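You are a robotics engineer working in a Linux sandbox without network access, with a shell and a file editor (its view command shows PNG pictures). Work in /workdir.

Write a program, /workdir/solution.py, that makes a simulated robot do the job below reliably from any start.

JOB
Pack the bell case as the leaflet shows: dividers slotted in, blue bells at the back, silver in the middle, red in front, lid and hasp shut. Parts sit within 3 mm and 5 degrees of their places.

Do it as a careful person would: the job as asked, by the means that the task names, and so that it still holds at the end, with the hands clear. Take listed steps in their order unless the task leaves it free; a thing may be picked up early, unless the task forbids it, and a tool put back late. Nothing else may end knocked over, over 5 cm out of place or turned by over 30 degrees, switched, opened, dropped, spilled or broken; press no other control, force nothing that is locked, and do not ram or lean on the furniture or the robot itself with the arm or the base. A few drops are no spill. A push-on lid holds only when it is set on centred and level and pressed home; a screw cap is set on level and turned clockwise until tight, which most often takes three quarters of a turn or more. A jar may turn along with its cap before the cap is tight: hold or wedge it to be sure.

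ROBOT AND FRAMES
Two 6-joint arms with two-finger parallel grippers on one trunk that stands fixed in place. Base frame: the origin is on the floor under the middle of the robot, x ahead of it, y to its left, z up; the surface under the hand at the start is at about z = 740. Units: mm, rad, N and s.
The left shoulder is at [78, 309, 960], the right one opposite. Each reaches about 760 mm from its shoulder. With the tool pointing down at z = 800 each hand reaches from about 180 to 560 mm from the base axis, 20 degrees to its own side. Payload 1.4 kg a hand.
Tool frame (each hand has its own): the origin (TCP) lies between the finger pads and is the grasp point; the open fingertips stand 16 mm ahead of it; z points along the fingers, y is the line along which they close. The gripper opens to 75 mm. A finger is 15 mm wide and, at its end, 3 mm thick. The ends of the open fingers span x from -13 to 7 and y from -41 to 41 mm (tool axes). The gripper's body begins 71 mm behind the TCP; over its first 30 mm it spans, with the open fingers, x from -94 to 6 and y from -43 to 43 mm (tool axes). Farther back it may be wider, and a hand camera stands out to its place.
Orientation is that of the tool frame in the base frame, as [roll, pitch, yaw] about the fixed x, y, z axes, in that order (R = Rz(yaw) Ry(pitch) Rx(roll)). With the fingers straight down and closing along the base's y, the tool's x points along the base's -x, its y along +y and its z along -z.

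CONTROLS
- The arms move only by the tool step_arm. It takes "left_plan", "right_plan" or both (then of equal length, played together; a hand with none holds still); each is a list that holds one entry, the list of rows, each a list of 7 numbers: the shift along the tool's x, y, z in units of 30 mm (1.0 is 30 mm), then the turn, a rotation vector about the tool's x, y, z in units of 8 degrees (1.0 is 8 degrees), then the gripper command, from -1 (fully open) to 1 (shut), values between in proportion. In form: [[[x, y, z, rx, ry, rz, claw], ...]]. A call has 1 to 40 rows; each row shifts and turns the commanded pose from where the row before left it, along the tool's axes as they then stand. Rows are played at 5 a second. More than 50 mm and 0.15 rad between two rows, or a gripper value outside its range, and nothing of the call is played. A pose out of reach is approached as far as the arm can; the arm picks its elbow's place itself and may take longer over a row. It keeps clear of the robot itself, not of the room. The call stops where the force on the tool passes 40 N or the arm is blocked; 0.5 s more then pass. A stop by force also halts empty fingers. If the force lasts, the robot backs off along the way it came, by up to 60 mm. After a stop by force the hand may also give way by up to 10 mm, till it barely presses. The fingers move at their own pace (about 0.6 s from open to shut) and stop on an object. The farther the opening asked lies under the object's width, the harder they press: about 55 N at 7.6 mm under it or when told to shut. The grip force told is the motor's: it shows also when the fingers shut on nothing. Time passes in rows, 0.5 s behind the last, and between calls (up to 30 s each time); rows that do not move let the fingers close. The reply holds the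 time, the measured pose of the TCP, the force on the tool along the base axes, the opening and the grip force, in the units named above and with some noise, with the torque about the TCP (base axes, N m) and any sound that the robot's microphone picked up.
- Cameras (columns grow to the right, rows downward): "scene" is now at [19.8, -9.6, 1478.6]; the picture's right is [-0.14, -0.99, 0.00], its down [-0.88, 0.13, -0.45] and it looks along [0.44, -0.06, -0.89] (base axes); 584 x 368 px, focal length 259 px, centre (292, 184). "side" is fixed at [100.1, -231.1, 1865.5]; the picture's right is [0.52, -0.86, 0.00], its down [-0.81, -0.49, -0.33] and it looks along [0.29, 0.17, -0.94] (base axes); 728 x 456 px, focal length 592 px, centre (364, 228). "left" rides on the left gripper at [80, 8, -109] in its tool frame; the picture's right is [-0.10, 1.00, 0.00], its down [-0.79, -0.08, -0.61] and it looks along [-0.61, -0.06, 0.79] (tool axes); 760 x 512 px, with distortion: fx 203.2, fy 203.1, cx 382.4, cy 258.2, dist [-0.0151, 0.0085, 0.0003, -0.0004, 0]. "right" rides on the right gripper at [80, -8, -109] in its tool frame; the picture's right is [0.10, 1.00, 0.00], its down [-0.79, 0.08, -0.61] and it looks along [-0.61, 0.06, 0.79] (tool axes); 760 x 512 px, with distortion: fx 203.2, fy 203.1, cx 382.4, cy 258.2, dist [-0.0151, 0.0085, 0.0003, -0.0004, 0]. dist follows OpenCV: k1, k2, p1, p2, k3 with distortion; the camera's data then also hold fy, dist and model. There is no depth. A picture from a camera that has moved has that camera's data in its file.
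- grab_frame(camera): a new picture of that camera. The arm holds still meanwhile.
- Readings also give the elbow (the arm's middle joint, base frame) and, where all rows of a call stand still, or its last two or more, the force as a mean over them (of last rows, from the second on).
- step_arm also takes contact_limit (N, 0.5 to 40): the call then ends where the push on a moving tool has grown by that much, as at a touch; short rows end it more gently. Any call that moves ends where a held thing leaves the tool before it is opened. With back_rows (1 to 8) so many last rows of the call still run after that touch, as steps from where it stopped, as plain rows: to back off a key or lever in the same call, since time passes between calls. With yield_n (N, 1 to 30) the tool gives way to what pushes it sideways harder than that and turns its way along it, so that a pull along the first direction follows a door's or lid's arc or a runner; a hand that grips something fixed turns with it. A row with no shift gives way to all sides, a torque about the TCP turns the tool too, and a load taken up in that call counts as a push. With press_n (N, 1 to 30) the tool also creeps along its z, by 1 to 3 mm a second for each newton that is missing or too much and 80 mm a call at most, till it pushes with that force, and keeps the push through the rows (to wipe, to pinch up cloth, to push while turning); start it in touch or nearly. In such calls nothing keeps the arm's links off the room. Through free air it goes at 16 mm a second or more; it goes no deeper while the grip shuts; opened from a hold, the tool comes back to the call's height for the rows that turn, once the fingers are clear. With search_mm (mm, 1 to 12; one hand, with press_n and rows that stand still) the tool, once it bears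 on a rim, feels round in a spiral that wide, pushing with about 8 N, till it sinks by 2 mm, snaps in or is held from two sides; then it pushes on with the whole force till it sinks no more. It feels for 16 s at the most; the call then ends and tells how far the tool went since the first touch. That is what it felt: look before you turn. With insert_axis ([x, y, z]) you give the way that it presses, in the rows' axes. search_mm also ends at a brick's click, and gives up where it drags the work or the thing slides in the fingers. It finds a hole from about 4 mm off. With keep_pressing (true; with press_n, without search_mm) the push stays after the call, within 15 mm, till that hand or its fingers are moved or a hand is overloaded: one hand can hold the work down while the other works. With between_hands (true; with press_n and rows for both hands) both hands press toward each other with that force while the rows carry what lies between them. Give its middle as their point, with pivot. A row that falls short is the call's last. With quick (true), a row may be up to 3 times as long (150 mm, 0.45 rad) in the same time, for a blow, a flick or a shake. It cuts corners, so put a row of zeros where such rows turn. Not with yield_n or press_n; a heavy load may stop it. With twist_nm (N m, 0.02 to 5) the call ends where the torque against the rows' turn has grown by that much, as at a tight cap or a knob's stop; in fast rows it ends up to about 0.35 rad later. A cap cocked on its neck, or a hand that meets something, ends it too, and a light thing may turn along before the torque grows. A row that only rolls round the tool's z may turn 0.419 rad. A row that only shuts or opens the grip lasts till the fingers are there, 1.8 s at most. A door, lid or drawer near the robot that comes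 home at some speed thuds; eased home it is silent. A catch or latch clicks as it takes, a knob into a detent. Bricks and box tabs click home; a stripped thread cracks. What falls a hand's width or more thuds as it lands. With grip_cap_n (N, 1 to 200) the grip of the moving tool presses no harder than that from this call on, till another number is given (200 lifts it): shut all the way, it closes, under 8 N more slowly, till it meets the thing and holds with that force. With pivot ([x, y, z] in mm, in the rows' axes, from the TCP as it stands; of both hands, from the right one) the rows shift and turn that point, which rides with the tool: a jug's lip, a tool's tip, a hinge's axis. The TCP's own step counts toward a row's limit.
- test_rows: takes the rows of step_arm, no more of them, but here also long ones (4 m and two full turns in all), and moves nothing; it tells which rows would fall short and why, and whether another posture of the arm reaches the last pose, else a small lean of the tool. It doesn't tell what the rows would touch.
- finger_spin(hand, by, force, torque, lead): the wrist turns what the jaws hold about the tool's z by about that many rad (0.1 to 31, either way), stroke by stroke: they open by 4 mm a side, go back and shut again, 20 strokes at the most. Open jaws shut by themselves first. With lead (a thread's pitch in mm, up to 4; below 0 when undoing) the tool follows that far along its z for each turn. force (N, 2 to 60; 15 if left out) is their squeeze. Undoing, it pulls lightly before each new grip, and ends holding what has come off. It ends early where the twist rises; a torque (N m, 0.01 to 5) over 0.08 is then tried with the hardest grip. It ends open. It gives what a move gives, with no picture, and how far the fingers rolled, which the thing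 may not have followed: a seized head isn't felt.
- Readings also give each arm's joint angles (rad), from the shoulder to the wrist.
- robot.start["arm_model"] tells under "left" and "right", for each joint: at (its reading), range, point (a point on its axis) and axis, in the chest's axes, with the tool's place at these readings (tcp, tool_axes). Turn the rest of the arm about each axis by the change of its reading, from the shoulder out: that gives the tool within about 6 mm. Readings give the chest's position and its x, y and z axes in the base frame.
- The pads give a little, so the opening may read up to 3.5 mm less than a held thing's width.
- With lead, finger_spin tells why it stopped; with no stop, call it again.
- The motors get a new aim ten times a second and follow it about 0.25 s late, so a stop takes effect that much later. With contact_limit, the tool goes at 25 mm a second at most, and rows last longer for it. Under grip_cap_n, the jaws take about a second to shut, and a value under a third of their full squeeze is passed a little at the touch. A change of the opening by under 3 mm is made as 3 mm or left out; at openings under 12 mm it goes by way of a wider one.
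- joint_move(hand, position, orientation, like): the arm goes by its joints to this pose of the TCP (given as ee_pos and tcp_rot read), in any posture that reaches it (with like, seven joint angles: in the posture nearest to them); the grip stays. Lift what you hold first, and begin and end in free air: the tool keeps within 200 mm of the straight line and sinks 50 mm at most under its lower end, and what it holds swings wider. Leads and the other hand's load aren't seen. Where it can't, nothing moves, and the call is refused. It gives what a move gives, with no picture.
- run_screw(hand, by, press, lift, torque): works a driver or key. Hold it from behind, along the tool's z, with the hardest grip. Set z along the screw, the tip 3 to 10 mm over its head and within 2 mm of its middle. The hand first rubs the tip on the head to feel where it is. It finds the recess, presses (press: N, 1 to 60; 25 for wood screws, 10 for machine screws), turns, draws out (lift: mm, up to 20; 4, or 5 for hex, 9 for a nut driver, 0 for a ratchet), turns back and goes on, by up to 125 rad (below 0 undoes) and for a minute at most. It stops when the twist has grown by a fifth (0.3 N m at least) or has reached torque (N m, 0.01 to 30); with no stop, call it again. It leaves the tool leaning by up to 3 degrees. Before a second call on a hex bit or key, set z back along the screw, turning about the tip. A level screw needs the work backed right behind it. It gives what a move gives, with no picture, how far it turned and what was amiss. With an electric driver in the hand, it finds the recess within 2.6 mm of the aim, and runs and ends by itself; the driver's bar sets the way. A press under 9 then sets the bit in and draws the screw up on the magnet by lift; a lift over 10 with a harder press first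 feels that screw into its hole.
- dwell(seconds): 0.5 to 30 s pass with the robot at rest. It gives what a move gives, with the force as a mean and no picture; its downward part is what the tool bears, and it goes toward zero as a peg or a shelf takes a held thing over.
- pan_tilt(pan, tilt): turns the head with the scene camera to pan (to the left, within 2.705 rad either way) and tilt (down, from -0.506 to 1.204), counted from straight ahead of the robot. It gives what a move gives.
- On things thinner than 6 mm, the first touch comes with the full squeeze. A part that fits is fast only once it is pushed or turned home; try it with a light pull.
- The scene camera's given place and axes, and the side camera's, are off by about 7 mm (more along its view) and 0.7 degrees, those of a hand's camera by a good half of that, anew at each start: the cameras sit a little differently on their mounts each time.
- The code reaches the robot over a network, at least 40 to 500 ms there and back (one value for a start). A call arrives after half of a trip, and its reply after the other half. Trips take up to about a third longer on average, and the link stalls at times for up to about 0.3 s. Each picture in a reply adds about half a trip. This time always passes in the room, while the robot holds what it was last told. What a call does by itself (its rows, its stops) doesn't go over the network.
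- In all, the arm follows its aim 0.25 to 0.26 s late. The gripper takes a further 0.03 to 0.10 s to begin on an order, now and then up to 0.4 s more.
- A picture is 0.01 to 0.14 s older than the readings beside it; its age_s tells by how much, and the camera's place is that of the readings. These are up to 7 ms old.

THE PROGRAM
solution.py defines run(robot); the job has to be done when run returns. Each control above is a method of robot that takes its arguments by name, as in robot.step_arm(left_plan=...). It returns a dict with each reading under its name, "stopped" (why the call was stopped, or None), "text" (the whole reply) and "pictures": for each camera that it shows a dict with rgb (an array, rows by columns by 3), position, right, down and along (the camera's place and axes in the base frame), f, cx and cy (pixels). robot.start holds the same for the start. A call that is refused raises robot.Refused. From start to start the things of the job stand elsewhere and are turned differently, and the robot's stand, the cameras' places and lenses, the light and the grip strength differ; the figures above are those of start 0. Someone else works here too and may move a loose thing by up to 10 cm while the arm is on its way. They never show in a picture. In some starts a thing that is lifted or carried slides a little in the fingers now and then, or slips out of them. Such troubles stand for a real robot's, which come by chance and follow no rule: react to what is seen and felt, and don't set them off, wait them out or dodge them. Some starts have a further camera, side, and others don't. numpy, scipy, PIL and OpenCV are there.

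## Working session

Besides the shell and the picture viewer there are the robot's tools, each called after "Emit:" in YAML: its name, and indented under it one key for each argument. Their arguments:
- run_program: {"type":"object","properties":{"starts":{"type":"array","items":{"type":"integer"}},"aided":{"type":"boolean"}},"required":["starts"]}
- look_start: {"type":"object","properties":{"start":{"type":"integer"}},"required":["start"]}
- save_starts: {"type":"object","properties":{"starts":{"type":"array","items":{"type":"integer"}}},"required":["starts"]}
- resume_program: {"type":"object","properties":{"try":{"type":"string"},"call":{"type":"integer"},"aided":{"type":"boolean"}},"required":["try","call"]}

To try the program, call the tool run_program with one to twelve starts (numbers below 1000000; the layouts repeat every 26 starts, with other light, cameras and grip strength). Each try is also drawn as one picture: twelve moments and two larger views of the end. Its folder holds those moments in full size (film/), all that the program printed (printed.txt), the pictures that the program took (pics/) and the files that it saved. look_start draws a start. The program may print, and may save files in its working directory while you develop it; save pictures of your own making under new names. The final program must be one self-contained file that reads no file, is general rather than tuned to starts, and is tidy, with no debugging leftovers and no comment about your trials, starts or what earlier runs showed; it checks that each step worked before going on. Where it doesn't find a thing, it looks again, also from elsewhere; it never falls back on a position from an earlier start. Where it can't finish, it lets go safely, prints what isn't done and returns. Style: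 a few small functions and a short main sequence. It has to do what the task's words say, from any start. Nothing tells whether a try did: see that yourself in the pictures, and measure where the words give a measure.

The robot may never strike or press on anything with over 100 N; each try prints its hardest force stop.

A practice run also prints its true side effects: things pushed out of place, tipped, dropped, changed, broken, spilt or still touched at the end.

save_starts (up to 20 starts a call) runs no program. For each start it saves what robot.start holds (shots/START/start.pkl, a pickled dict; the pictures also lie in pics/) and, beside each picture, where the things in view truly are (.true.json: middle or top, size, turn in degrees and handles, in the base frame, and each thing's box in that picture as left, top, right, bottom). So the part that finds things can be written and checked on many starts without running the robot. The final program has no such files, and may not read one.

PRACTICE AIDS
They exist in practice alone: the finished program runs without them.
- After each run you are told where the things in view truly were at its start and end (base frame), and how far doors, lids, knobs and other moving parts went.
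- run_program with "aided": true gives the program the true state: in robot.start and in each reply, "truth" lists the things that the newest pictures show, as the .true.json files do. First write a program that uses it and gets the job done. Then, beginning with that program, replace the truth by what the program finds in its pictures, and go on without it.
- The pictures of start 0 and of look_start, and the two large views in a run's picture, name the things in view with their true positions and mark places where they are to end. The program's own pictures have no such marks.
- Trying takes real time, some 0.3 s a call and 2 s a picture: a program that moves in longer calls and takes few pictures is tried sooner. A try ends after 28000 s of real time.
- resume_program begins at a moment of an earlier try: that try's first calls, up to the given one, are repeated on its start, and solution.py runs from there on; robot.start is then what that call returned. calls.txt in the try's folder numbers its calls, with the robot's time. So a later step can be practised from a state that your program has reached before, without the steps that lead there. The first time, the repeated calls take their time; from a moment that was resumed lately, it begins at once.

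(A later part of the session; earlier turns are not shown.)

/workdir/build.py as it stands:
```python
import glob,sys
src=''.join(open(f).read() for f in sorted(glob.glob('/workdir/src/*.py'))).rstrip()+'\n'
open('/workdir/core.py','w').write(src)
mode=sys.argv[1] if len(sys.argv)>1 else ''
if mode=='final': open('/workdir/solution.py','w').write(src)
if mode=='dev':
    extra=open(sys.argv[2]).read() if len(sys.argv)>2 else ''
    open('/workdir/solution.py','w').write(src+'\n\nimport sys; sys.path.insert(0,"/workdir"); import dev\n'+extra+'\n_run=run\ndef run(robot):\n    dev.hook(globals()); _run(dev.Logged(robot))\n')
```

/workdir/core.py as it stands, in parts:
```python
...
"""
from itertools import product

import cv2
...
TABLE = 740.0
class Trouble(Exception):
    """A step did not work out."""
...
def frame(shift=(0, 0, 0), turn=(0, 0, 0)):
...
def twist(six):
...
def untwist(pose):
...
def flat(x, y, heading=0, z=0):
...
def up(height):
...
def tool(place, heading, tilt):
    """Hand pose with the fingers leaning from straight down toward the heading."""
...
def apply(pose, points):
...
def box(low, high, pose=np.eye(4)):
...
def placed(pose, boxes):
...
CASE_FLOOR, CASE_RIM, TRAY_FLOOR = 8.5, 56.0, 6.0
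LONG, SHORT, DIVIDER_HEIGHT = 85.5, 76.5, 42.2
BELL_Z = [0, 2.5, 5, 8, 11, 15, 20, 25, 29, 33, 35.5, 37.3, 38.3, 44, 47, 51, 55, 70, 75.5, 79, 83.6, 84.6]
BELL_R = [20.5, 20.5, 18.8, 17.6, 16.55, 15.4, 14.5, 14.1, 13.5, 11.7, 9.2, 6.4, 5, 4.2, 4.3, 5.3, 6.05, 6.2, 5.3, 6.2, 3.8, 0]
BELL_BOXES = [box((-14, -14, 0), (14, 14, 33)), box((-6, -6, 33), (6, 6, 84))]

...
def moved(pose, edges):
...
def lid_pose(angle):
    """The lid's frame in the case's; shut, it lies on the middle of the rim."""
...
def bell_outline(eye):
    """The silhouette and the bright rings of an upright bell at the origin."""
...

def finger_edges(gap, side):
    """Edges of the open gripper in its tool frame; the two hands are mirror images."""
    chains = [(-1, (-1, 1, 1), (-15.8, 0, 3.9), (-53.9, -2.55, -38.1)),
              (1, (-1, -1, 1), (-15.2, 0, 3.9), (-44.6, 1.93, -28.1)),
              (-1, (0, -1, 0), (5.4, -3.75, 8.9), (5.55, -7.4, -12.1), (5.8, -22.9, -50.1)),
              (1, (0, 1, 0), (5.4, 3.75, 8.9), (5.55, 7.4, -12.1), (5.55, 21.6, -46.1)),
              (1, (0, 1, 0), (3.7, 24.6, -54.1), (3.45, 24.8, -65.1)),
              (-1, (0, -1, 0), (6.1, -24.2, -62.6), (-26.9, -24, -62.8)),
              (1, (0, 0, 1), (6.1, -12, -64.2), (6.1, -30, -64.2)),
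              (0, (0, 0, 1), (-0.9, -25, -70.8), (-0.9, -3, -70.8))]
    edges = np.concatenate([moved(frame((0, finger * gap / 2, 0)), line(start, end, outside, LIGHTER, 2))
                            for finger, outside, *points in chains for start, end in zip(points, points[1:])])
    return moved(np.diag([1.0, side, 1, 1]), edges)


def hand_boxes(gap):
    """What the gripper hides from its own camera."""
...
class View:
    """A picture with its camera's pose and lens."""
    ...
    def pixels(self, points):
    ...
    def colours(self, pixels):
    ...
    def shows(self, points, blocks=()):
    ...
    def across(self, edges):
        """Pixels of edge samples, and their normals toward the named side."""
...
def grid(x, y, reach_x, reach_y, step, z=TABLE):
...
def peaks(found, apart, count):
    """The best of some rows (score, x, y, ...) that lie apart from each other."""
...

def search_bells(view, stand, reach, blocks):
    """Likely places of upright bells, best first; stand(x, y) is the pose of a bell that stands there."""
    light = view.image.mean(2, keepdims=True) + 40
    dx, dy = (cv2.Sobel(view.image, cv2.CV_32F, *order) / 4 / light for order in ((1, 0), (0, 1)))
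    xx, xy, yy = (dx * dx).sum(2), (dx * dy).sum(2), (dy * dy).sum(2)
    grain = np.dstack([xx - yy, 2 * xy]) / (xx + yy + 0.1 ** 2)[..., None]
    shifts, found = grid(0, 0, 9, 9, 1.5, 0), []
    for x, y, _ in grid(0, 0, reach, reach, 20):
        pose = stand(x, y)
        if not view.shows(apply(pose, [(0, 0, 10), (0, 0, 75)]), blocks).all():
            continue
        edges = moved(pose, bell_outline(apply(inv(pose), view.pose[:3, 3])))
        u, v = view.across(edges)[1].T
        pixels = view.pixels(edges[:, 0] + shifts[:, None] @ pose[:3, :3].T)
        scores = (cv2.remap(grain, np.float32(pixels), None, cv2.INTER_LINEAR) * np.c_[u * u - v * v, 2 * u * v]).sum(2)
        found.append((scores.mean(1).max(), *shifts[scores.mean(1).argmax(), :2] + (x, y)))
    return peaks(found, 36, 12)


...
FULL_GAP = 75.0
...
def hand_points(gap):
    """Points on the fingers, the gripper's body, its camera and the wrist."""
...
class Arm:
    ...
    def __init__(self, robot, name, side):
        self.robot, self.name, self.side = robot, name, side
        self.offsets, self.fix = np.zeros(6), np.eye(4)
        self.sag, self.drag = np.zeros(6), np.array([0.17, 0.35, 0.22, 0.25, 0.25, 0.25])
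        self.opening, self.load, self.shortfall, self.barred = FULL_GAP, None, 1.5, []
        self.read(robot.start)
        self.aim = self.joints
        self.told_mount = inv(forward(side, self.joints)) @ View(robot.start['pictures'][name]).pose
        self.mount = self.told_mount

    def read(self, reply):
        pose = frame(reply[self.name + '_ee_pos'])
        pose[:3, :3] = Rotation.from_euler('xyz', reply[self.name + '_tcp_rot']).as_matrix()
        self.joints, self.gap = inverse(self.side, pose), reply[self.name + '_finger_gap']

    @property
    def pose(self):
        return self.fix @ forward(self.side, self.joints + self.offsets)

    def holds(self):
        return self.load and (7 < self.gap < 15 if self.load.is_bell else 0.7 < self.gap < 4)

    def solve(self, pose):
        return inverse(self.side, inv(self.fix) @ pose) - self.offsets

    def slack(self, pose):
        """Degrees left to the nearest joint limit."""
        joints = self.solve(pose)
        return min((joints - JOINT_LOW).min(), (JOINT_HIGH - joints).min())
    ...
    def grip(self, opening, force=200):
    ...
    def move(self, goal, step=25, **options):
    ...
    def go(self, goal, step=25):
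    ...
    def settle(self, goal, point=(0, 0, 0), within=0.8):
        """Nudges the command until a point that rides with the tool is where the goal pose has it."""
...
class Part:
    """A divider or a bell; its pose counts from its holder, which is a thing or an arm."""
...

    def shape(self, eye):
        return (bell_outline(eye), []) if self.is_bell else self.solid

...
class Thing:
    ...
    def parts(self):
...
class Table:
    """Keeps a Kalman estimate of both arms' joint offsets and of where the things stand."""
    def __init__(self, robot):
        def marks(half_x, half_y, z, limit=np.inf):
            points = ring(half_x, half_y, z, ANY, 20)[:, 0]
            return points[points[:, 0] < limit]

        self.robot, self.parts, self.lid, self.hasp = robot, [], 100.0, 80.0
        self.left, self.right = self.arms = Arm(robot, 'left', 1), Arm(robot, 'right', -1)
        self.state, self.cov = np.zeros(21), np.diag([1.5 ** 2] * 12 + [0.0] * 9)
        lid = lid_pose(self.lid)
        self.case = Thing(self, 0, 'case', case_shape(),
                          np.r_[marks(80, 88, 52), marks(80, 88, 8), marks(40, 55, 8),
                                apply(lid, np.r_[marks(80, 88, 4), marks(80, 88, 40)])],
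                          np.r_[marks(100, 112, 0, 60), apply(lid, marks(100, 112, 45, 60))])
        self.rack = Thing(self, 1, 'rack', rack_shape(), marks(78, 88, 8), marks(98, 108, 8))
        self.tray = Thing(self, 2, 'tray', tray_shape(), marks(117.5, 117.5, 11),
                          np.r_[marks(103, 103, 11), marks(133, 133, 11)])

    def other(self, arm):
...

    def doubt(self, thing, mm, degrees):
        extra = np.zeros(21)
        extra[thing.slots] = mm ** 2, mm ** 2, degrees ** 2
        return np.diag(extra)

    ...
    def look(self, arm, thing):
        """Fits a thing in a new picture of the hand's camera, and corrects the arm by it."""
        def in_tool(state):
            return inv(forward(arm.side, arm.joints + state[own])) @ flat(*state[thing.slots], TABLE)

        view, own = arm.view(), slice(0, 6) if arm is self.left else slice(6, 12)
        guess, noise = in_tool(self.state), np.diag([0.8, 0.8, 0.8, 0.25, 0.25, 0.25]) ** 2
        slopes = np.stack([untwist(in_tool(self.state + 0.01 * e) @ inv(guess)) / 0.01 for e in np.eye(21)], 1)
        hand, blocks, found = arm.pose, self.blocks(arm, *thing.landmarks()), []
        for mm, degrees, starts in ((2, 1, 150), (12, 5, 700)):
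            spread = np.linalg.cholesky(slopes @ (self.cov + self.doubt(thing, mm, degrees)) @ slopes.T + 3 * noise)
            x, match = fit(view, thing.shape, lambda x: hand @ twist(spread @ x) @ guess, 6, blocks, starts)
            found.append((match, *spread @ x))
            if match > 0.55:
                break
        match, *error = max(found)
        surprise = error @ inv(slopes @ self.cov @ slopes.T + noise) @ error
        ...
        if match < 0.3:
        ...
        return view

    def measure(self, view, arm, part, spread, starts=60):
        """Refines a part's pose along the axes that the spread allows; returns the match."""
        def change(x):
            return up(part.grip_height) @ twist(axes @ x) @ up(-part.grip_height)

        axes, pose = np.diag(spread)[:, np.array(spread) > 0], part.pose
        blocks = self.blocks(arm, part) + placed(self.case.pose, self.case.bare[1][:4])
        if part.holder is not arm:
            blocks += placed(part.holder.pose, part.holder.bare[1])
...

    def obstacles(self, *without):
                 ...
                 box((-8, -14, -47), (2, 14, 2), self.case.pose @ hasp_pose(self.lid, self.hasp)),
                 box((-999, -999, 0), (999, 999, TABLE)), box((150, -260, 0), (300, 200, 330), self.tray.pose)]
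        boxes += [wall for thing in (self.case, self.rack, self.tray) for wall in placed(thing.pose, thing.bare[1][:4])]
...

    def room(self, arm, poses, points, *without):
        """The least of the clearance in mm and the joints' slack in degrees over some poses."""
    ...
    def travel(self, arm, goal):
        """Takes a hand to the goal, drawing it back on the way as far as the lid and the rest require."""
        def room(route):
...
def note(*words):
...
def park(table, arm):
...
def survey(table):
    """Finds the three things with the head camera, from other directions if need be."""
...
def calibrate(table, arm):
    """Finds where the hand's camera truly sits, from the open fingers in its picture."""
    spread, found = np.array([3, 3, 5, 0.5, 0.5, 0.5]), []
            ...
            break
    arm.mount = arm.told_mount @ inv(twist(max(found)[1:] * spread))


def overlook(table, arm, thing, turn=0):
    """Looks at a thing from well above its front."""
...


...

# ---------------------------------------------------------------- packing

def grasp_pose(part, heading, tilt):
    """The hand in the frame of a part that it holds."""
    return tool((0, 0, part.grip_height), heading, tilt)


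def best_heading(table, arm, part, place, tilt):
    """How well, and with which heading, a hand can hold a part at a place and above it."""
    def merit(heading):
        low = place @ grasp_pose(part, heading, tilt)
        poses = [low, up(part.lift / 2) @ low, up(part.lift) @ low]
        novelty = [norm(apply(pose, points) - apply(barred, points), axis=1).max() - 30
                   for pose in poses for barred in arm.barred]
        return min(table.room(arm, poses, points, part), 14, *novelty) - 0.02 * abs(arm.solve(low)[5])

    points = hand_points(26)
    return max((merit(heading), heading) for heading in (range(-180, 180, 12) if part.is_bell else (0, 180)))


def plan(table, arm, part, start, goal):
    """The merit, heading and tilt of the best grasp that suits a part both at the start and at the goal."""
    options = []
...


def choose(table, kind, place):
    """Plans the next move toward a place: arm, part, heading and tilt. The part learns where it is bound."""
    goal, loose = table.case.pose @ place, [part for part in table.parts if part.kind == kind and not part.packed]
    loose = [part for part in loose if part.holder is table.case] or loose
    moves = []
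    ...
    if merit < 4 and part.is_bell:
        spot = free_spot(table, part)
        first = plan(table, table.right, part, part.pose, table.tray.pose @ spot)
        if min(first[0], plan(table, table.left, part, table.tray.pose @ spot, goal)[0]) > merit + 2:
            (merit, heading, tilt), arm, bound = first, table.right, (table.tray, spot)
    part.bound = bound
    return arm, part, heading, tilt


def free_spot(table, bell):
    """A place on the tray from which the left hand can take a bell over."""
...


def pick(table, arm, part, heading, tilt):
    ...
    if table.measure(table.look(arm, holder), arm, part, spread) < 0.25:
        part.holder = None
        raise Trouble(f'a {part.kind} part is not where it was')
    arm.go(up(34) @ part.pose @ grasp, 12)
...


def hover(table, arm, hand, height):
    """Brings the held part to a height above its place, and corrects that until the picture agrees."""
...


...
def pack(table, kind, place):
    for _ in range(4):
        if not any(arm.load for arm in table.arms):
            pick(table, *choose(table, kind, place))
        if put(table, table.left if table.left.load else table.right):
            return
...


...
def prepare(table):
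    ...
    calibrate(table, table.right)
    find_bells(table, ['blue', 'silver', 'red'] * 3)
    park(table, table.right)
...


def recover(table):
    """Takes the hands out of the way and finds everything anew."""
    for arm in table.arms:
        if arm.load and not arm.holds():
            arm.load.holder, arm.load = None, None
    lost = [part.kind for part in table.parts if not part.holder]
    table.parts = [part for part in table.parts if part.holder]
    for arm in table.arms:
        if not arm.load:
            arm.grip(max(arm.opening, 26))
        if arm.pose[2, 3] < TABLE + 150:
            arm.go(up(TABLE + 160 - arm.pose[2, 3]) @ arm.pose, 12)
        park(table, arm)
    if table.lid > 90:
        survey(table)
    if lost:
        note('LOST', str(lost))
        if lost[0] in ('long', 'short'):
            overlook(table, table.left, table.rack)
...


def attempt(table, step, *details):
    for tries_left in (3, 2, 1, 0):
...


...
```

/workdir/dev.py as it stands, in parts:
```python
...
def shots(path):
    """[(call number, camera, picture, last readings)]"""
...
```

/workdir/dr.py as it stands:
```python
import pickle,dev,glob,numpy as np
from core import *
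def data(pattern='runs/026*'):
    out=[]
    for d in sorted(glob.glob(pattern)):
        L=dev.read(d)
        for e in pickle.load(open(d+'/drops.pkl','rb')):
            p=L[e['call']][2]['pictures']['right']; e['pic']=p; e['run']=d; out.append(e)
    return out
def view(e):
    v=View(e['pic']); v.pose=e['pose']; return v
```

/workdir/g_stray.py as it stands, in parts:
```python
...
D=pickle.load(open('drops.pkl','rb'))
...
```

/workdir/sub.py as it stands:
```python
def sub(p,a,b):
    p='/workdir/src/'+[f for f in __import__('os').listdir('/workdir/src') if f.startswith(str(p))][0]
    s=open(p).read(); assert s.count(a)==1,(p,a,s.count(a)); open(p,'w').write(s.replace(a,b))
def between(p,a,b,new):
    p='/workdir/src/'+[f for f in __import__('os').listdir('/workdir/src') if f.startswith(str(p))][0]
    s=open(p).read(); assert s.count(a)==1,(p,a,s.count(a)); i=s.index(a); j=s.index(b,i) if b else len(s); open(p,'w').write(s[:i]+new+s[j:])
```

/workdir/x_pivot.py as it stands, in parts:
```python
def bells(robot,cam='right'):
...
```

View /workdir/v/a.png

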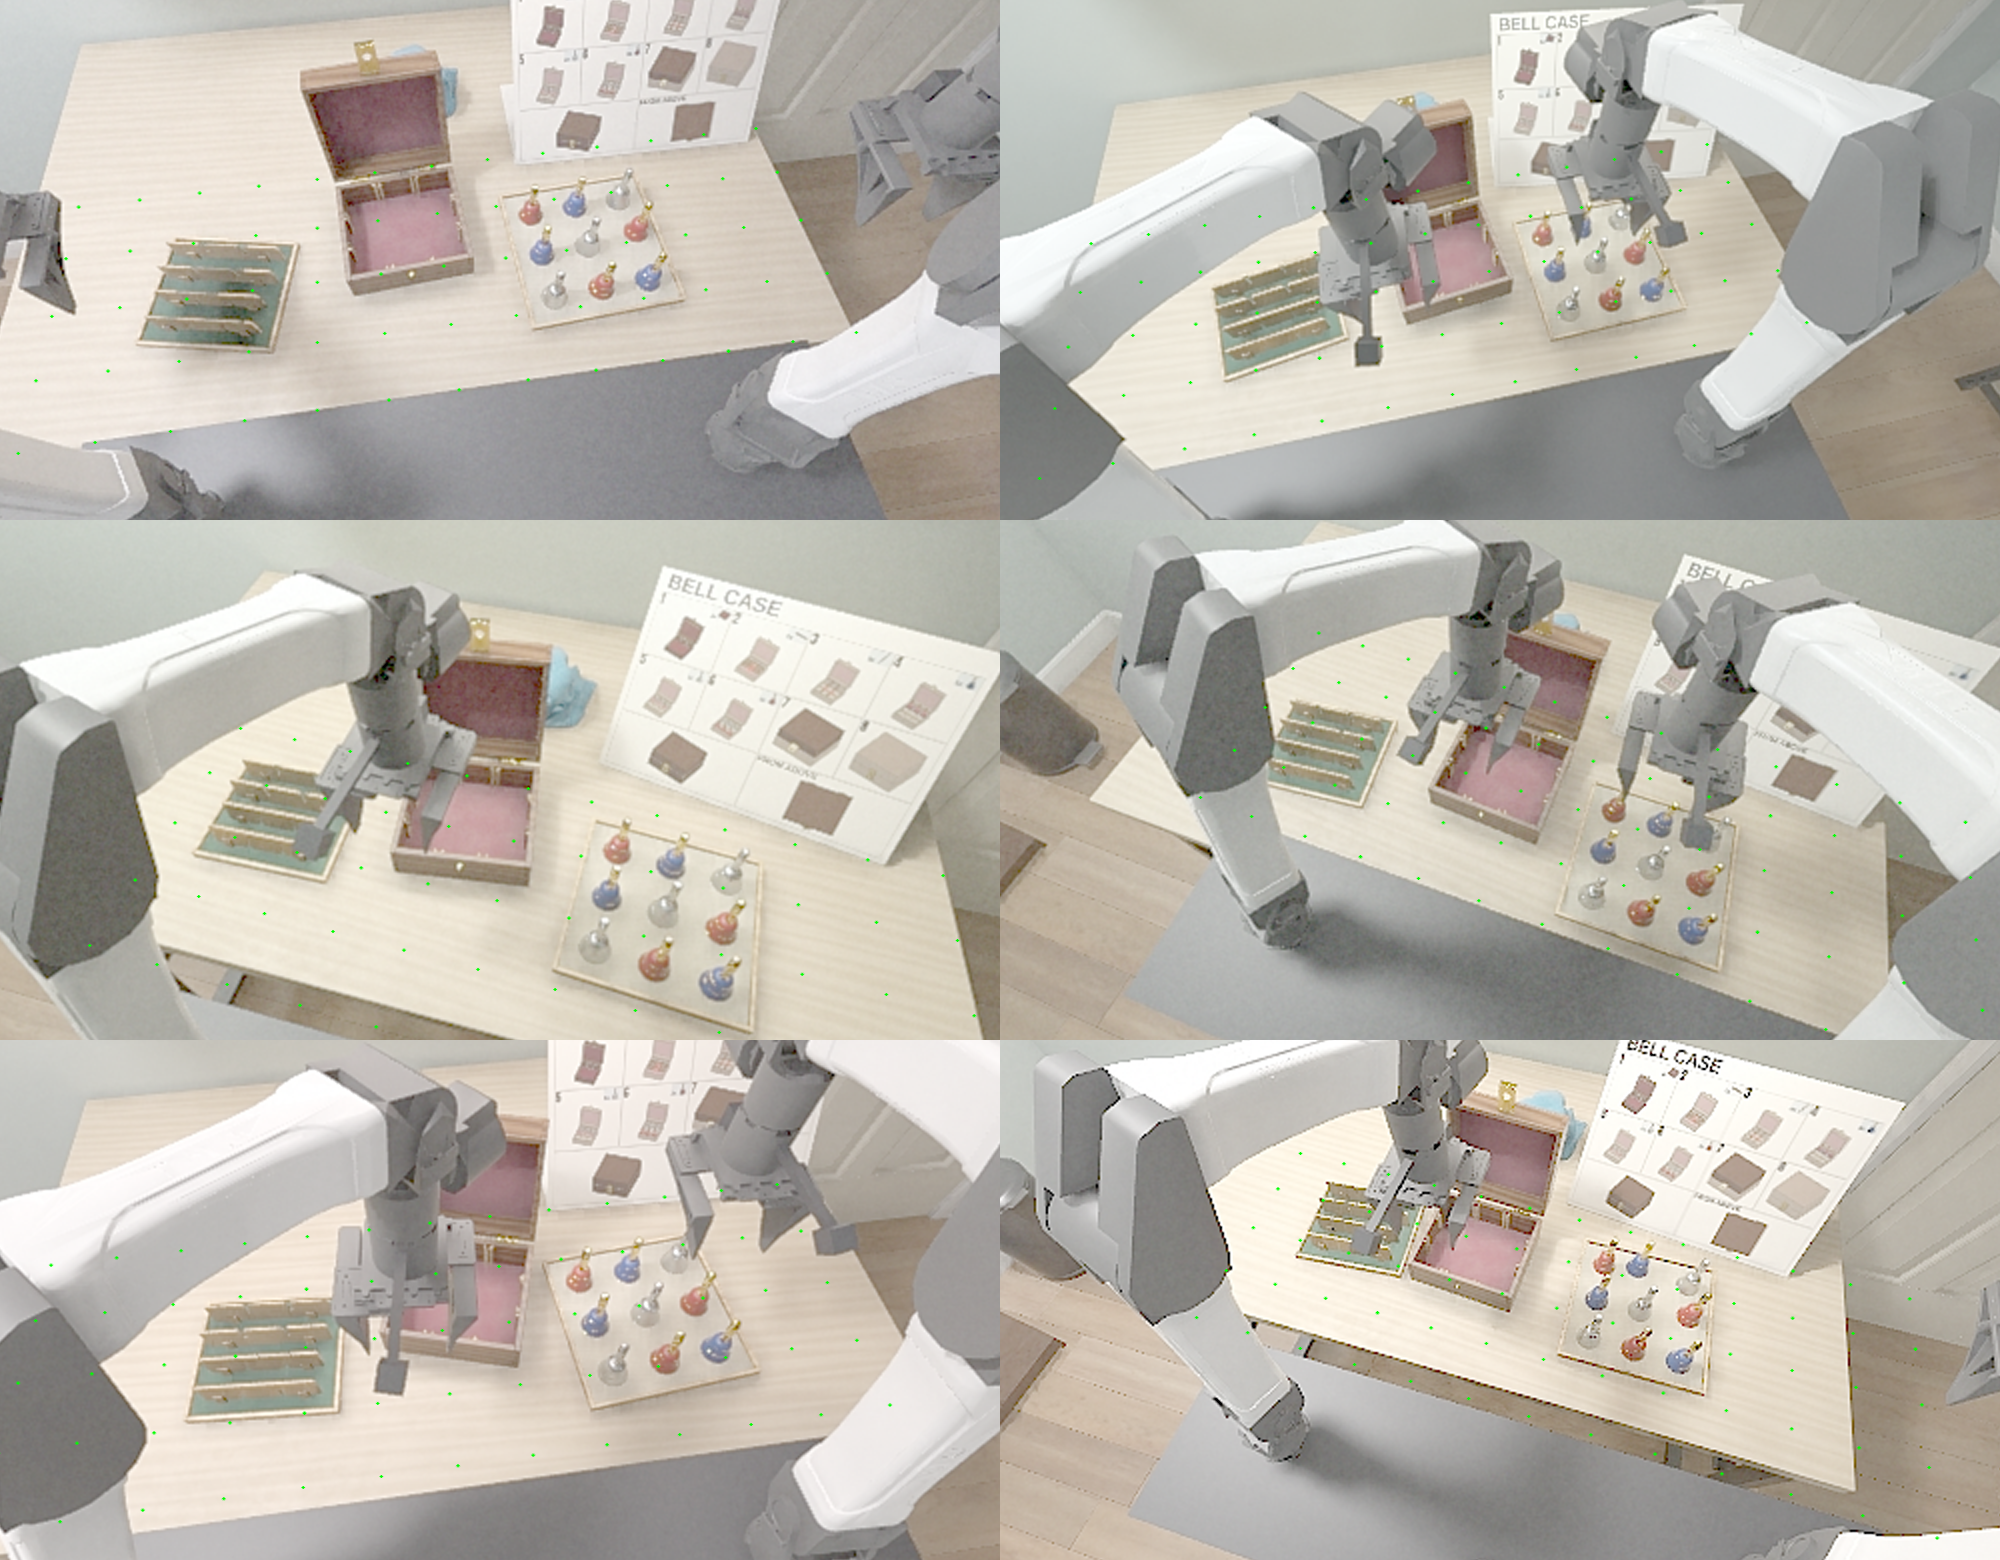

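```bash
cd /workdir && grep -h -A1 " colour " runs/02[0-6]*/notes.txt | grep -v '^--' | paste - - | awk '{k=$7; n[k]++; if(!(k in a)||$3<a[k])a[k]=$3; if(!(k in b)||$3>b[k])b[k]=$3; if(!(k in c)||$4<c[k])c[k]=$4; if(!(k in d)||$4>d[k])d[k]=$4} END{for(k in n)print k,n[k],"low",a[k],b[k],"high",c[k],d[k]}'; python3 - <<'E'
from g_stray import *
def bl(v,P):
    r,_,b=np.log(v.colours(v.pixels(np.array([P])))[0]+8).T; return np.median(b-r)
for e in D[::7]:
    v=view(e); im=np.log(v.image+8); m=im[...,2]-im[...,0]
    print('felt %.2f wood %.2f picture %.2f upper %.2f'%(bl(v,apply(e['tray'],grid(0,0,100,100,20,6))),bl(v,apply(e['tray'],grid(0,-180,100,40,20,0))),np.median(m),np.median(m[:200,200:560])))
E
```

```text
red 52 low -0.99 -0.76 high -0.66 -0.37
silver 50 low -0.33 -0.01 high -0.03 0.08
blue 44 low 0.04 0.42 high 0.56 1.07
felt -0.30 wood -0.43 picture -0.29 upper -0.38
felt -0.30 wood -0.44 picture -0.28 upper -0.40
felt -0.30 wood -0.43 picture -0.29 upper -0.37
felt -0.29 wood -0.42 picture -0.20 upper -0.34
felt -0.29 wood -0.42 picture -0.18 upper -0.33
felt -0.29 wood -0.41 picture -0.18 upper -0.33
felt -0.29 wood -0.42 picture -0.23 upper -0.39
felt -0.33 wood -0.47 picture -0.32 upper -0.42
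felt -0.33 wood -0.45 picture -0.31 upper -0.37
felt -0.33 wood -0.47 picture -0.31 upper -0.43
felt -0.33 wood -0.46 picture -0.32 upper -0.42
felt -0.21 wood -0.31 picture -0.18 upper -0.25
felt -0.21 wood -0.33 picture -0.19 upper -0.32
felt -0.21 wood -0.32 picture -0.20 upper -0.30
felt -0.21 wood -0.32 picture -0.18 upper -0.25
```

```bash
cd /workdir && python3 - <<'E'
from sub import *
sub(20,"def finger_edges(",'''def tipped(heading, tilt):
    """A bell that is tipped over its rim toward a heading, with its middle above the origin."""
    height = BELL_R[0] * np.sin(np.radians(tilt)) + BELL_MIDDLE[2] * np.cos(np.radians(tilt))
    return flat(0, 0, heading, height) @ frame(turn=(0, tilt, 0)) @ frame(-BELL_MIDDLE)


def finger_edges(''')
sub(20,"BELL_BOXES =","BELL_MIDDLE, COLOURS = np.array([0, 0, 42]), ('blue', 'silver', 'red')\nBELL_BOXES =")
between(30,"def search_bells(",None,'''def search_bells(view, stands, step, blocks):
    """Scores and poses of likely bells, best first; each of the stands is shifted by up to half a step."""
    light = view.image.mean(2, keepdims=True) + 40
    dx, dy = (cv2.Sobel(view.image, cv2.CV_32F, *order) / 4 / light for order in ((1, 0), (0, 1)))
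    xx, xy, yy = (dx * dx).sum(2), (dx * dy).sum(2), (dy * dy).sum(2)
    grain = np.dstack([xx - yy, 2 * xy]) / (xx + yy + 0.1 ** 2)[..., None]
    shifts, poses, found = grid(0, 0, step / 2 - 1, step / 2 - 1, step / 13, 0), [], []
    for pose in stands:
        if not view.shows(apply(pose, [(0, 0, 36), (0, 0, 75)]), blocks).all():
            continue
        edges = moved(pose, bell_outline(apply(inv(pose), view.pose[:3, 3])))
        u, v = view.across(edges)[1].T
        pixels = np.float32(view.pixels(edges[:, 0] + shifts[:, None]))
        scores = (cv2.remap(grain, pixels, None, cv2.INTER_LINEAR) * np.c_[u * u - v * v, 2 * u * v]).sum(2).mean(1)
        poses.append(frame(shifts[scores.argmax()]) @ pose)
        found.append((scores.max(), *apply(poses[-1], BELL_MIDDLE)[:2], len(found)))
    return [(score, poses[int(index)]) for score, _, _, index in peaks(found, 30, 12)]


def blueness(colours):
    return np.log((colours[..., 2] + 8) / (colours[..., 0] + 8))


def bell_colour(view, pose, tint):
    """The colour of the skirt on the side that faces the camera, judged against the table's blueness."""
    eye = apply(inv(pose), view.pose[:3, 3])
    angles = np.arctan2(eye[1], eye[0]) + np.linspace(-1, 1, 9)
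    skirt = apply(pose, [np.r_[np.interp(z, BELL_Z, BELL_R) * np.array([np.cos(a), np.sin(a)]), z]
                         for z in np.r_[3:10:2, 17:26:2, 31, 33] for a in angles])
    low, high = np.percentile(blueness(view.colours(view.pixels(skirt[None]))), (15, 85)) - tint
    note('colour', low, high)
    return 'silver' if max(high, -low) < 0.43 else 'blue' if high > -low else 'red'


''')
E
python3 build.py; python3 - <<'E'
import dev,glob
from core import *
for d in sorted(glob.glob('runs/02[0256]*')):
    S=dev.shots(d); out=[]
    for c in ('right','left'):
        P=[p for i,cam,p,l in S if cam==c]
        if P: 
            b=blueness(View(P[0]).image); out.append('%s cal %.2f (p30 %.2f p70 %.2f) next %.2f'%(c,np.median(b[:200,200:560]),*np.percentile(b[:200,200:560],(30,70)),np.median(blueness(View(P[3]).image)[:200,200:560])))
    print(d,out)
E
```

```text
runs/020_start1 ['right cal -0.36 (p30 -0.40 p70 -0.34) next -0.32', 'left cal -0.29 (p30 -0.33 p70 -0.26) next -0.33']
runs/020_start21 ['right cal -0.29 (p30 -0.31 p70 -0.28) next -0.29', 'left cal -0.26 (p30 -0.33 p70 -0.23) next -0.33']
runs/020_start7 ['right cal -0.38 (p30 -0.41 p70 -0.36) next -0.34', 'left cal -0.37 (p30 -0.41 p70 -0.33) next -0.41']
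runs/020_start9 ['right cal -0.34 (p30 -0.39 p70 -0.31) next -0.32', 'left cal -0.34 (p30 -0.37 p70 -0.31) next -0.37']
runs/022_start0 ['right cal -0.32 (p30 -0.35 p70 -0.29) next -0.34', 'left cal -0.20 (p30 -0.28 p70 -0.18) next -0.21']
runs/022_start12 ['right cal -0.37 (p30 -0.51 p70 -0.33) next -0.33', 'left cal -0.43 (p30 -0.47 p70 -0.38) next -0.41']
runs/022_start4 ['right cal -0.38 (p30 -0.55 p70 -0.34) next -0.34', 'left cal -0.37 (p30 -0.40 p70 -0.34) next -0.39']
runs/022_start9 ['right cal -0.34 (p30 -0.39 p70 -0.31) next -0.32', 'left cal -0.34 (p30 -0.38 p70 -0.31) next -0.37']
runs/025_start8 ['right cal -0.31 (p30 -0.39 p70 -0.28) next -0.31']
runs/026_start14 ['right cal -0.39 (p30 -0.41 p70 -0.35) next -0.33']
runs/026_start2 ['right cal -0.37 (p30 -0.39 p70 -0.33) next -0.37']
runs/026_start6 ['right cal -0.44 (p30 -0.49 p70 -0.41) next -0.40']
runs/026_start8 ['right cal -0.31 (p30 -0.39 p70 -0.28) next -0.31']
```

```bash
cd /workdir && cp -r src src_ctx5 && python3 - <<'E'
from sub import *
sub(10,"from itertools import product\n","from collections import Counter\nfrom itertools import product\nfrom types import SimpleNamespace\n")
sub(40,"self.opening, self.load, self.shortfall, self.barred = FULL_GAP, None, 1.5, []","self.opening, self.load, self.shortfall, self.tint, self.barred = FULL_GAP, None, 1.5, 0, []")
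sub(50,"""    def shape(self, eye):
        return (bell_outline""","""    @property
    def lean(self):
        return np.degrees(np.arccos(min(self.pose[2, 2], 1)))

    def shape(self, eye):
        return (bell_outline""")
sub(50,"""        lid = lid_pose(self.lid)
""","""        self.top, self.lost_at = SimpleNamespace(pose=up(TABLE), bare=([], [])), None
        lid = lid_pose(self.lid)
""")
sub(50,"""    def doubt(self,""","""    def lose(self, part):
        self.lost_at = apply(part.pose, BELL_MIDDLE)
        self.parts.remove(part)

    def missing(self):
        \"\"\"The colours of the bells whose places are not known.\"\"\"
        return list((Counter(COLOURS * 3) - Counter(part.kind for part in self.parts)).elements())

    def ground(self, x, y, lying=False):
        \"\"\"The frame on which a bell would rest there; in the case, a lying one rests on the dividers.\"\"\"
        for thing, half, z in ((self.tray, 120, TRAY_FLOOR), (self.case, 90, CASE_FLOOR + lying * DIVIDER_HEIGHT)):
            if np.abs(apply(inv(thing.pose), (x, y, TABLE))).max() < half:
                return frame((x, y, TABLE + z))
        return frame((x, y, TABLE))

    def doubt(self,""")
sub(50,"""        view, own = arm.view(), slice(0, 6) if arm is self.left else slice(6, 12)
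""","""        view, own = arm.view(), slice(0, 6) if arm is self.left else slice(6, 12)
        if thing is self.top:
            return view
""")
sub(50,"""            return up(part.grip_height) @ twist(axes @ x) @ up(-part.grip_height)
""","""            return up(pivot) @ twist(axes @ x) @ up(-pivot)
""")
sub(50,"""        axes, pose = np.diag(spread)[:, np.array(spread) > 0], part.pose
""","""        axes, pose = np.diag(spread)[:, np.array(spread) > 0], part.pose
        pivot = part.grip_height if part.holder is arm else part.grip_height / 2
""")
sub(50,"box((150, -260, 0), (300, 200, 330), self.tray.pose)]","box((150, -260, 0), (300, 200, 330), self.tray.pose),\n                 box((-120, -120, -50), (120, 120, TRAY_FLOOR), self.tray.pose)]")

sub(60,"""    arm.mount = arm.told_mount @ inv(twist(max(found)[1:] * spread))
""","""    arm.mount = arm.told_mount @ inv(twist(max(found)[1:] * spread))
    arm.tint = np.median(blueness(view.image[:200, 200:560]))
""")
sub(60,'''"""Finds where the hand's camera truly sits, from the open fingers in its picture."""''','''"""Finds where the hand's camera truly sits, from the open fingers in its picture, and its tint."""''')
between(60,"def overlook(","# ---------------------------------------------------------------- packing",'''def rise_over(table, arm, place, heading, height, tilts):
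    """Takes a hand to about a height over a place, in the first way that has room."""
    poses = [place @ tool((x, y, height), heading + turn, tilt) for y, turn, x, tilt in
             product((0, 40 * arm.side), (0, -25 * arm.side), (-60, -30, -90, 0), tilts)]
    points = hand_points(arm.gap)
    table.travel(arm, max(poses, key=lambda pose: min(table.room(arm, [pose], points), 20)))


def overlook(table, arm, thing, heading=0):
    """Looks at a thing from well above its front."""
    rise_over(table, arm, thing.pose, heading, 220 if thing is table.tray else 170, (25, 10, 40))
    return table.look(arm, thing)


def peer(table, arm, point, heading=0):
    """Looks steeply down on a point."""
    rise_over(table, arm, flat(point[0] + 50, point[1], 0, TABLE), heading, 150, (0, 15, 30))
    return arm.view()


def find_bells(table, expected=None):
    """Finds the bells that stand on or by the tray; if some are expected there, only those count."""
    arm, tray = table.right, table.tray
    table.parts = [part for part in table.parts if part.holder is not tray]
    for heading in (0, 35, -30):
        view = overlook(table, arm, tray, heading)
        blocks = placed(arm.pose, hand_boxes(arm.gap)) + placed(table.case.pose, [box((-90, -99, 0), (90, 99, 80))])
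        stands = [table.ground(x, y) for x, y, _ in apply(tray.pose, grid(0, 0, 200, 200, 20))]
        for score, pose in search_bells(view, stands, 20, blocks):
            bell = Part(bell_colour(view, pose, arm.tint), tray, inv(tray.pose) @ pose)
            note('bell', bell.kind, score, bell.local[:2, 3])
            if (score > 0.38 and bell.kind in table.missing() and nearest(bell, tray.parts()) > 36
                    and (expected is None or nearest(bell, [old for old in expected if old.kind == bell.kind]) < 5)):
                table.parts.append(bell)
        if len(tray.parts()) == (9 if expected is None else len(expected)):
            return


def nearest(bell, others):
    """The distance between a bell's middle and that of the nearest of the other bells."""
    return min([norm(apply(bell.pose - other.pose, BELL_MIDDLE)) for other in others if other.is_bell], default=np.inf)


def find_stray(table):
    """Looks closely, from where it was lost on, for a missing bell in any pose."""
    start = table.tray.pose[:3, 3] if table.lost_at is None else table.lost_at
    points = sorted(apply(table.tray.pose, grid(0, 150, 75, 450, 150)), key=lambda point: norm(point - start))
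    for point in [start] + points:
        arm = table.left if point[1] > 130 else table.right
        park(table, table.other(arm))
        view, found = peer(table, arm, point), []
        blocks = placed(arm.pose, hand_boxes(arm.gap))
        for tilt, headings, step in ((0, [0], 20), (100, range(0, 360, 10), 40)):
            stands = [table.ground(x, y, tilt > 0) @ tipped(heading, tilt)
                      for x, y, _ in grid(*point[:2], 100, 100, step) for heading in headings]
            for score, pose in search_bells(view, stands, step, blocks):
                bell = Part('bell', table.top, up(-TABLE) @ pose)
                if nearest(bell, table.parts) > 25:
                    found.append((table.measure(view, arm, bell, (4, 4, 4, 7, 7, 0)), bell))
                    note('stray', score, found[-1][0], apply(bell.pose, BELL_MIDDLE), bell.lean)
        for match, bell in sorted(found, key=lambda find: -find[0])[:3]:
            if match > 0.33 and confirm(table, arm, bell):
                table.parts.append(bell)
                return
    raise Trouble(f'a {table.missing()[0]} bell was not found')


def confirm(table, arm, bell):
    """Measures what may be a missing bell from two more sides; tells whether it is one."""
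    matches = []
    for heading, size in ((50, 1), (-50, 0.7), (0, 0.4)):
        view = peer(table, arm, apply(bell.pose, BELL_MIDDLE), heading)
        matches.append(table.measure(view, arm, bell, size * np.array([4, 4, 4, 7, 7, 0])))
    bell.kind = bell_colour(view, bell.pose, arm.tint)
    note('confirm', bell.kind, np.array(matches) * 100, apply(bell.pose, BELL_MIDDLE), bell.lean)
    if bell.lean < 6:
        bell.local = up(-TABLE) @ table.ground(*apply(bell.pose, BELL_MIDDLE)[:2])
    return np.mean(matches) > 0.42 and bell.kind in table.missing() and nearest(bell, table.parts) > 20


''')
between(60,"def grasp_pose(","def plan(",'''def grasp_pose(part, heading, tilt):
    """The hand in the frame of a part that it holds; from the side, it takes a bell with the fingertips."""
    return tool((0, 0, part.grip_height), heading, tilt) @ up(-11 if abs(tilt) > 45 else 0)


def best_heading(table, arm, part, place, tilt):
    """How well, and with which heading, a hand can hold a part at a place and above it."""
    def merit(heading):
        low = place @ grasp_pose(part, heading, tilt)
        poses = [low, up(part.lift / 2) @ low, up(part.lift) @ low]
        novelty = [norm(apply(pose, points) - apply(barred, points), axis=1).max() - 30
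                   for pose in poses for barred in arm.barred]
        return (min(table.room(arm, poses, points, part), 14, *novelty)
                - 0.02 * abs(arm.solve(low)[5]) - 30 * abs(low[2, 1]))

    points = np.minimum(hand_points(26), (np.inf, np.inf, 2 if abs(tilt) > 45 else 16))
    return max((merit(heading), heading) for heading in (range(-180, 180, 12) if part.is_bell else (0, 180)))


''')
sub(60,"if part.holder is table.case] or loose","if part.holder is not table.tray] or loose")
sub(60,"""        spot = free_spot(table, part)
        first = plan(table, table.right, part, part.pose, table.tray.pose @ spot)
        if min(first[0], plan(table, table.left, part, table.tray.pose @ spot, goal)[0]) > merit + 2:
            (merit, heading, tilt), arm, bound = first, table.right, (table.tray, spot)
""","""        spot = free_spot(table, table.left, part, 40)
        first = plan(table, table.right, part, part.pose, spot)
        if min(first[0], plan(table, table.left, part, spot, goal)[0]) > merit + 2:
            (merit, heading, tilt), arm, bound = first, table.right, (table.tray, inv(table.tray.pose) @ spot)
""")
between(60,"def free_spot(","def hover(",'''def free_spot(table, arm, bell, tilt, apart=0):
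    """The best place, on the tray or right of it, for a hand with this tilt to put or take a bell."""
    points = apply(table.tray.pose, np.r_[grid(0, 0, 90, 90, 30), grid(0, -200, 80, 40, 40)])
    spots = [Part('bell', table.top, up(-TABLE) @ table.ground(x, y)) for x, y, _ in points]
    others = [part for part in table.parts if part is not bell]
    return max((spot.pose for spot in spots if nearest(spot, others) > 55 and nearest(spot, [bell]) >= apart),
               key=lambda spot: best_heading(table, arm, bell, spot, tilt))


def pick(table, arm, part, heading, tilt):
    holder, grasp, askew = part.holder, grasp_pose(part, heading, tilt), part.lean > 1
    park(table, table.other(arm))
    arm.opening = 26
    table.travel(arm, up(part.lift) @ part.pose @ grasp)
    spread = (3, 3, 3, 3, 3, 0) if askew else (3, 3, 0, 0, 0, 0) if part.is_bell else (3, 0.5, 0, 0, 0, 0.3)
    if table.measure(table.look(arm, holder), arm, part, spread) < 0.25:
        table.lose(part)
        raise Trouble(f'a {part.kind} part is not where it was')
    arm.go(up(34) @ part.pose @ grasp, 12)
    if part.is_bell:
        table.measure(arm.view(), arm, part, (1.5, 1.5, 1.5, 2 * askew, 2 * askew, 0))
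    else:
        table.measure(table.look(arm, holder), arm, part, (1, 0.5, 0, 0, 0, 0.3))
    if abs(tilt) > 45:
        arm.settle(up(5) @ part.pose @ grasp)
        arm.move(up(-1) @ part.pose @ grasp, 3, touching=True)
    else:
        arm.settle(part.pose @ grasp)
    arm.grip(0)
    note('grip', arm.gap, untwist(inv(grasp) @ inv(part.pose) @ arm.pose))
    shift = untwist(inv(arm.pose) @ part.pose @ grasp)
    part.local = twist(shift * (1, 0, 1, 0, 1, 0)) @ inv(grasp_pose(part, 0, tilt))
    part.holder, part.tilt, arm.load = arm, tilt, part
    if not arm.holds():
        raise Trouble(f'the fingers missed a {part.kind} part')
    arm.go(up(part.lift) @ arm.pose, 10)


def set_aside(table, arm, apart=0):
    """Sets the held bell on a free spot. Held from the side, it is left on its rim to rock upright."""
    bell = arm.load
    tilt = bell.tilt - 15 * np.sign(bell.tilt) * (abs(bell.tilt) > 45)
    spot = free_spot(table, arm, bell, tilt, apart)
    merit, heading = best_heading(table, arm, bell, spot, tilt)
    hand = spot @ grasp_pose(bell, heading, tilt)
    note('aside', merit, heading, tilt, spot[:3, 3])
    table.travel(arm, up(bell.lift) @ hand)
    arm.go(up(12) @ hand, 10)
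    arm.move(up(-2) @ hand, 3, touching=True)
    arm.load = None
    table.lose(bell)
    arm.grip(34)
    arm.go(up(10) @ hand @ up(-30), 8)
    arm.go(up(bell.lift) @ arm.pose, 12)


def stand_up(table, bell):
    """Takes a toppled bell and stands it on a free spot, or else moves the nearest bell out of the way."""
    merit, heading, tilt, arm = max(((*best_heading(table, arm, bell, bell.pose, tilt), tilt, arm) for arm in table.arms
                                     for tilt in (-85, -75, -65, -55, -30, 0, 30, 55, 65, 75, 85)),
                                    key=lambda grasp: min(grasp[0], 8) - 0.04 * abs(grasp[2]))
    note('stand', arm.name, merit, heading, tilt)
    others = [part for part in table.parts if part.is_bell and not part.packed and part.lean < 25
              and nearest(bell, [part]) < 150]
    if merit < 0 and others:
        bell, arm = min(others, key=lambda part: nearest(bell, [part])), table.right
        _, heading, tilt = plan(table, arm, bell, bell.pose, bell.pose)
    elif merit < -8:
        raise Trouble(f'a {bell.kind} bell lies where no hand can take it')
    pick(table, arm, bell, heading, tilt)
    set_aside(table, arm, 130 * (bell.lean < 25))


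def gather(table):
    """Finds the bells that are missing, and stands up those that have toppled."""
    for _ in range(16):
        toppled = [part for part in table.parts if part.lean > 25]
        if table.missing():
            find_stray(table)
        elif toppled:
            stand_up(table, toppled[0])
        else:
            return
    raise Trouble('a bell does not stand up')


''')
sub(60,"""        part.holder = None
        raise Trouble(f'a {part.kind} part is not where it was put')""","""        table.lose(part)
        raise Trouble(f'a {part.kind} part is not where it was put')""")
sub(60,"""        if not any(arm.load for arm in table.arms):
            pick(""","""        if not any(arm.load for arm in table.arms):
            gather(table)
            pick(""")
sub(60,"find_bells(table, ['blue', 'silver', 'red'] * 3)","find_bells(table)")
between(60,"def recover(","def attempt(",'''def recover(table):
    """Takes the hands out of the way and finds everything anew."""
    for arm in table.arms:
        if arm.load and not arm.holds():
            table.lose(arm.load)
            arm.load = None
        if not arm.load:
            arm.grip(max(arm.opening, 26))
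        if arm.pose[2, 3] < TABLE + 150:
            arm.go(up(TABLE + 160 - arm.pose[2, 3]) @ arm.pose, 12)
        park(table, arm)
    if table.lid > 90:
        survey(table)
    if table.missing() and table.tray.parts():
        find_bells(table, table.tray.parts())


''')
E
cat > x_slip.py <<'E'
def tru(table):
    r=table.robot.grab_frame(camera='scene')['truth']; t=next((t for t in r if t['name']=='souvenir bell tray'),None)
    fix=table.tray.pose@inv(flat(*t['centre'][:2],(t['yaw']+45)%90-45,740)) if t else np.eye(4)
    return [(t['name'][0],t['tilt'],apply(fix,t['centre']).round().astype(int).tolist()) for t in r if t['name'].endswith('souvenir bell')]
def run(robot):
    table = Table(robot); rng=np.random.default_rng(int(robot.start['left_ee_pos'][0]*10))
    for arm in table.arms: arm.go(tool((240, 480 * arm.side, 960), 0, 0))
    prepare(table); table.parts=[p for p in table.parts if p.is_bell]
    for colour,x in (('blue', 52.5), ('silver', 0), ('red', -52.5)):
      for y in (58.5,0,-58.5):
        place=flat(x,y,0,CASE_FLOOR)
        arm,part,h,t=choose(table,colour,place)
        try:
            pick(table,arm,part,h,t)
            a=rng.uniform(0,6.28); lean=rng.uniform(8,22)
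            arm.go(frame(arm.pose[:3,3]-(0,0,rng.uniform(10,50)))@frame(turn=(lean*np.cos(a),lean*np.sin(a),0))@frame(-arm.pose[:3,3])@arm.pose)
            arm.grip(26)
        except Trouble as e: print(e)
        recover(table); T=[t for t in tru(table) if all(norm(apply(p.pose,BELL_MIDDLE)-t[2])>8 for p in table.parts)]
        note('TRUTH',str(T)); n=robot.n
        try: attempt(table,pack,colour,place)
        except Trouble as e: print('FAILED',n,T,e); return
        print(n,T,'calls',robot.n-n)
E
python3 build.py dev x_slip.py; python3 t5.py 4 18
```

```text
4 l40:19/12 l40:22/12 >r24:17/21 l40:22/11 l24:17/13 l32:19/12 >r24:16/30 l32:19/12 l24:27/13 l32:11/12 r40:30/12
18 l40:22/12 >r24:17/15 l40:17/12 r40:21/9 r40:22/10 r40:22/12 r32:27/12 r32:27/12 r24:16/13 r24:30/13
```

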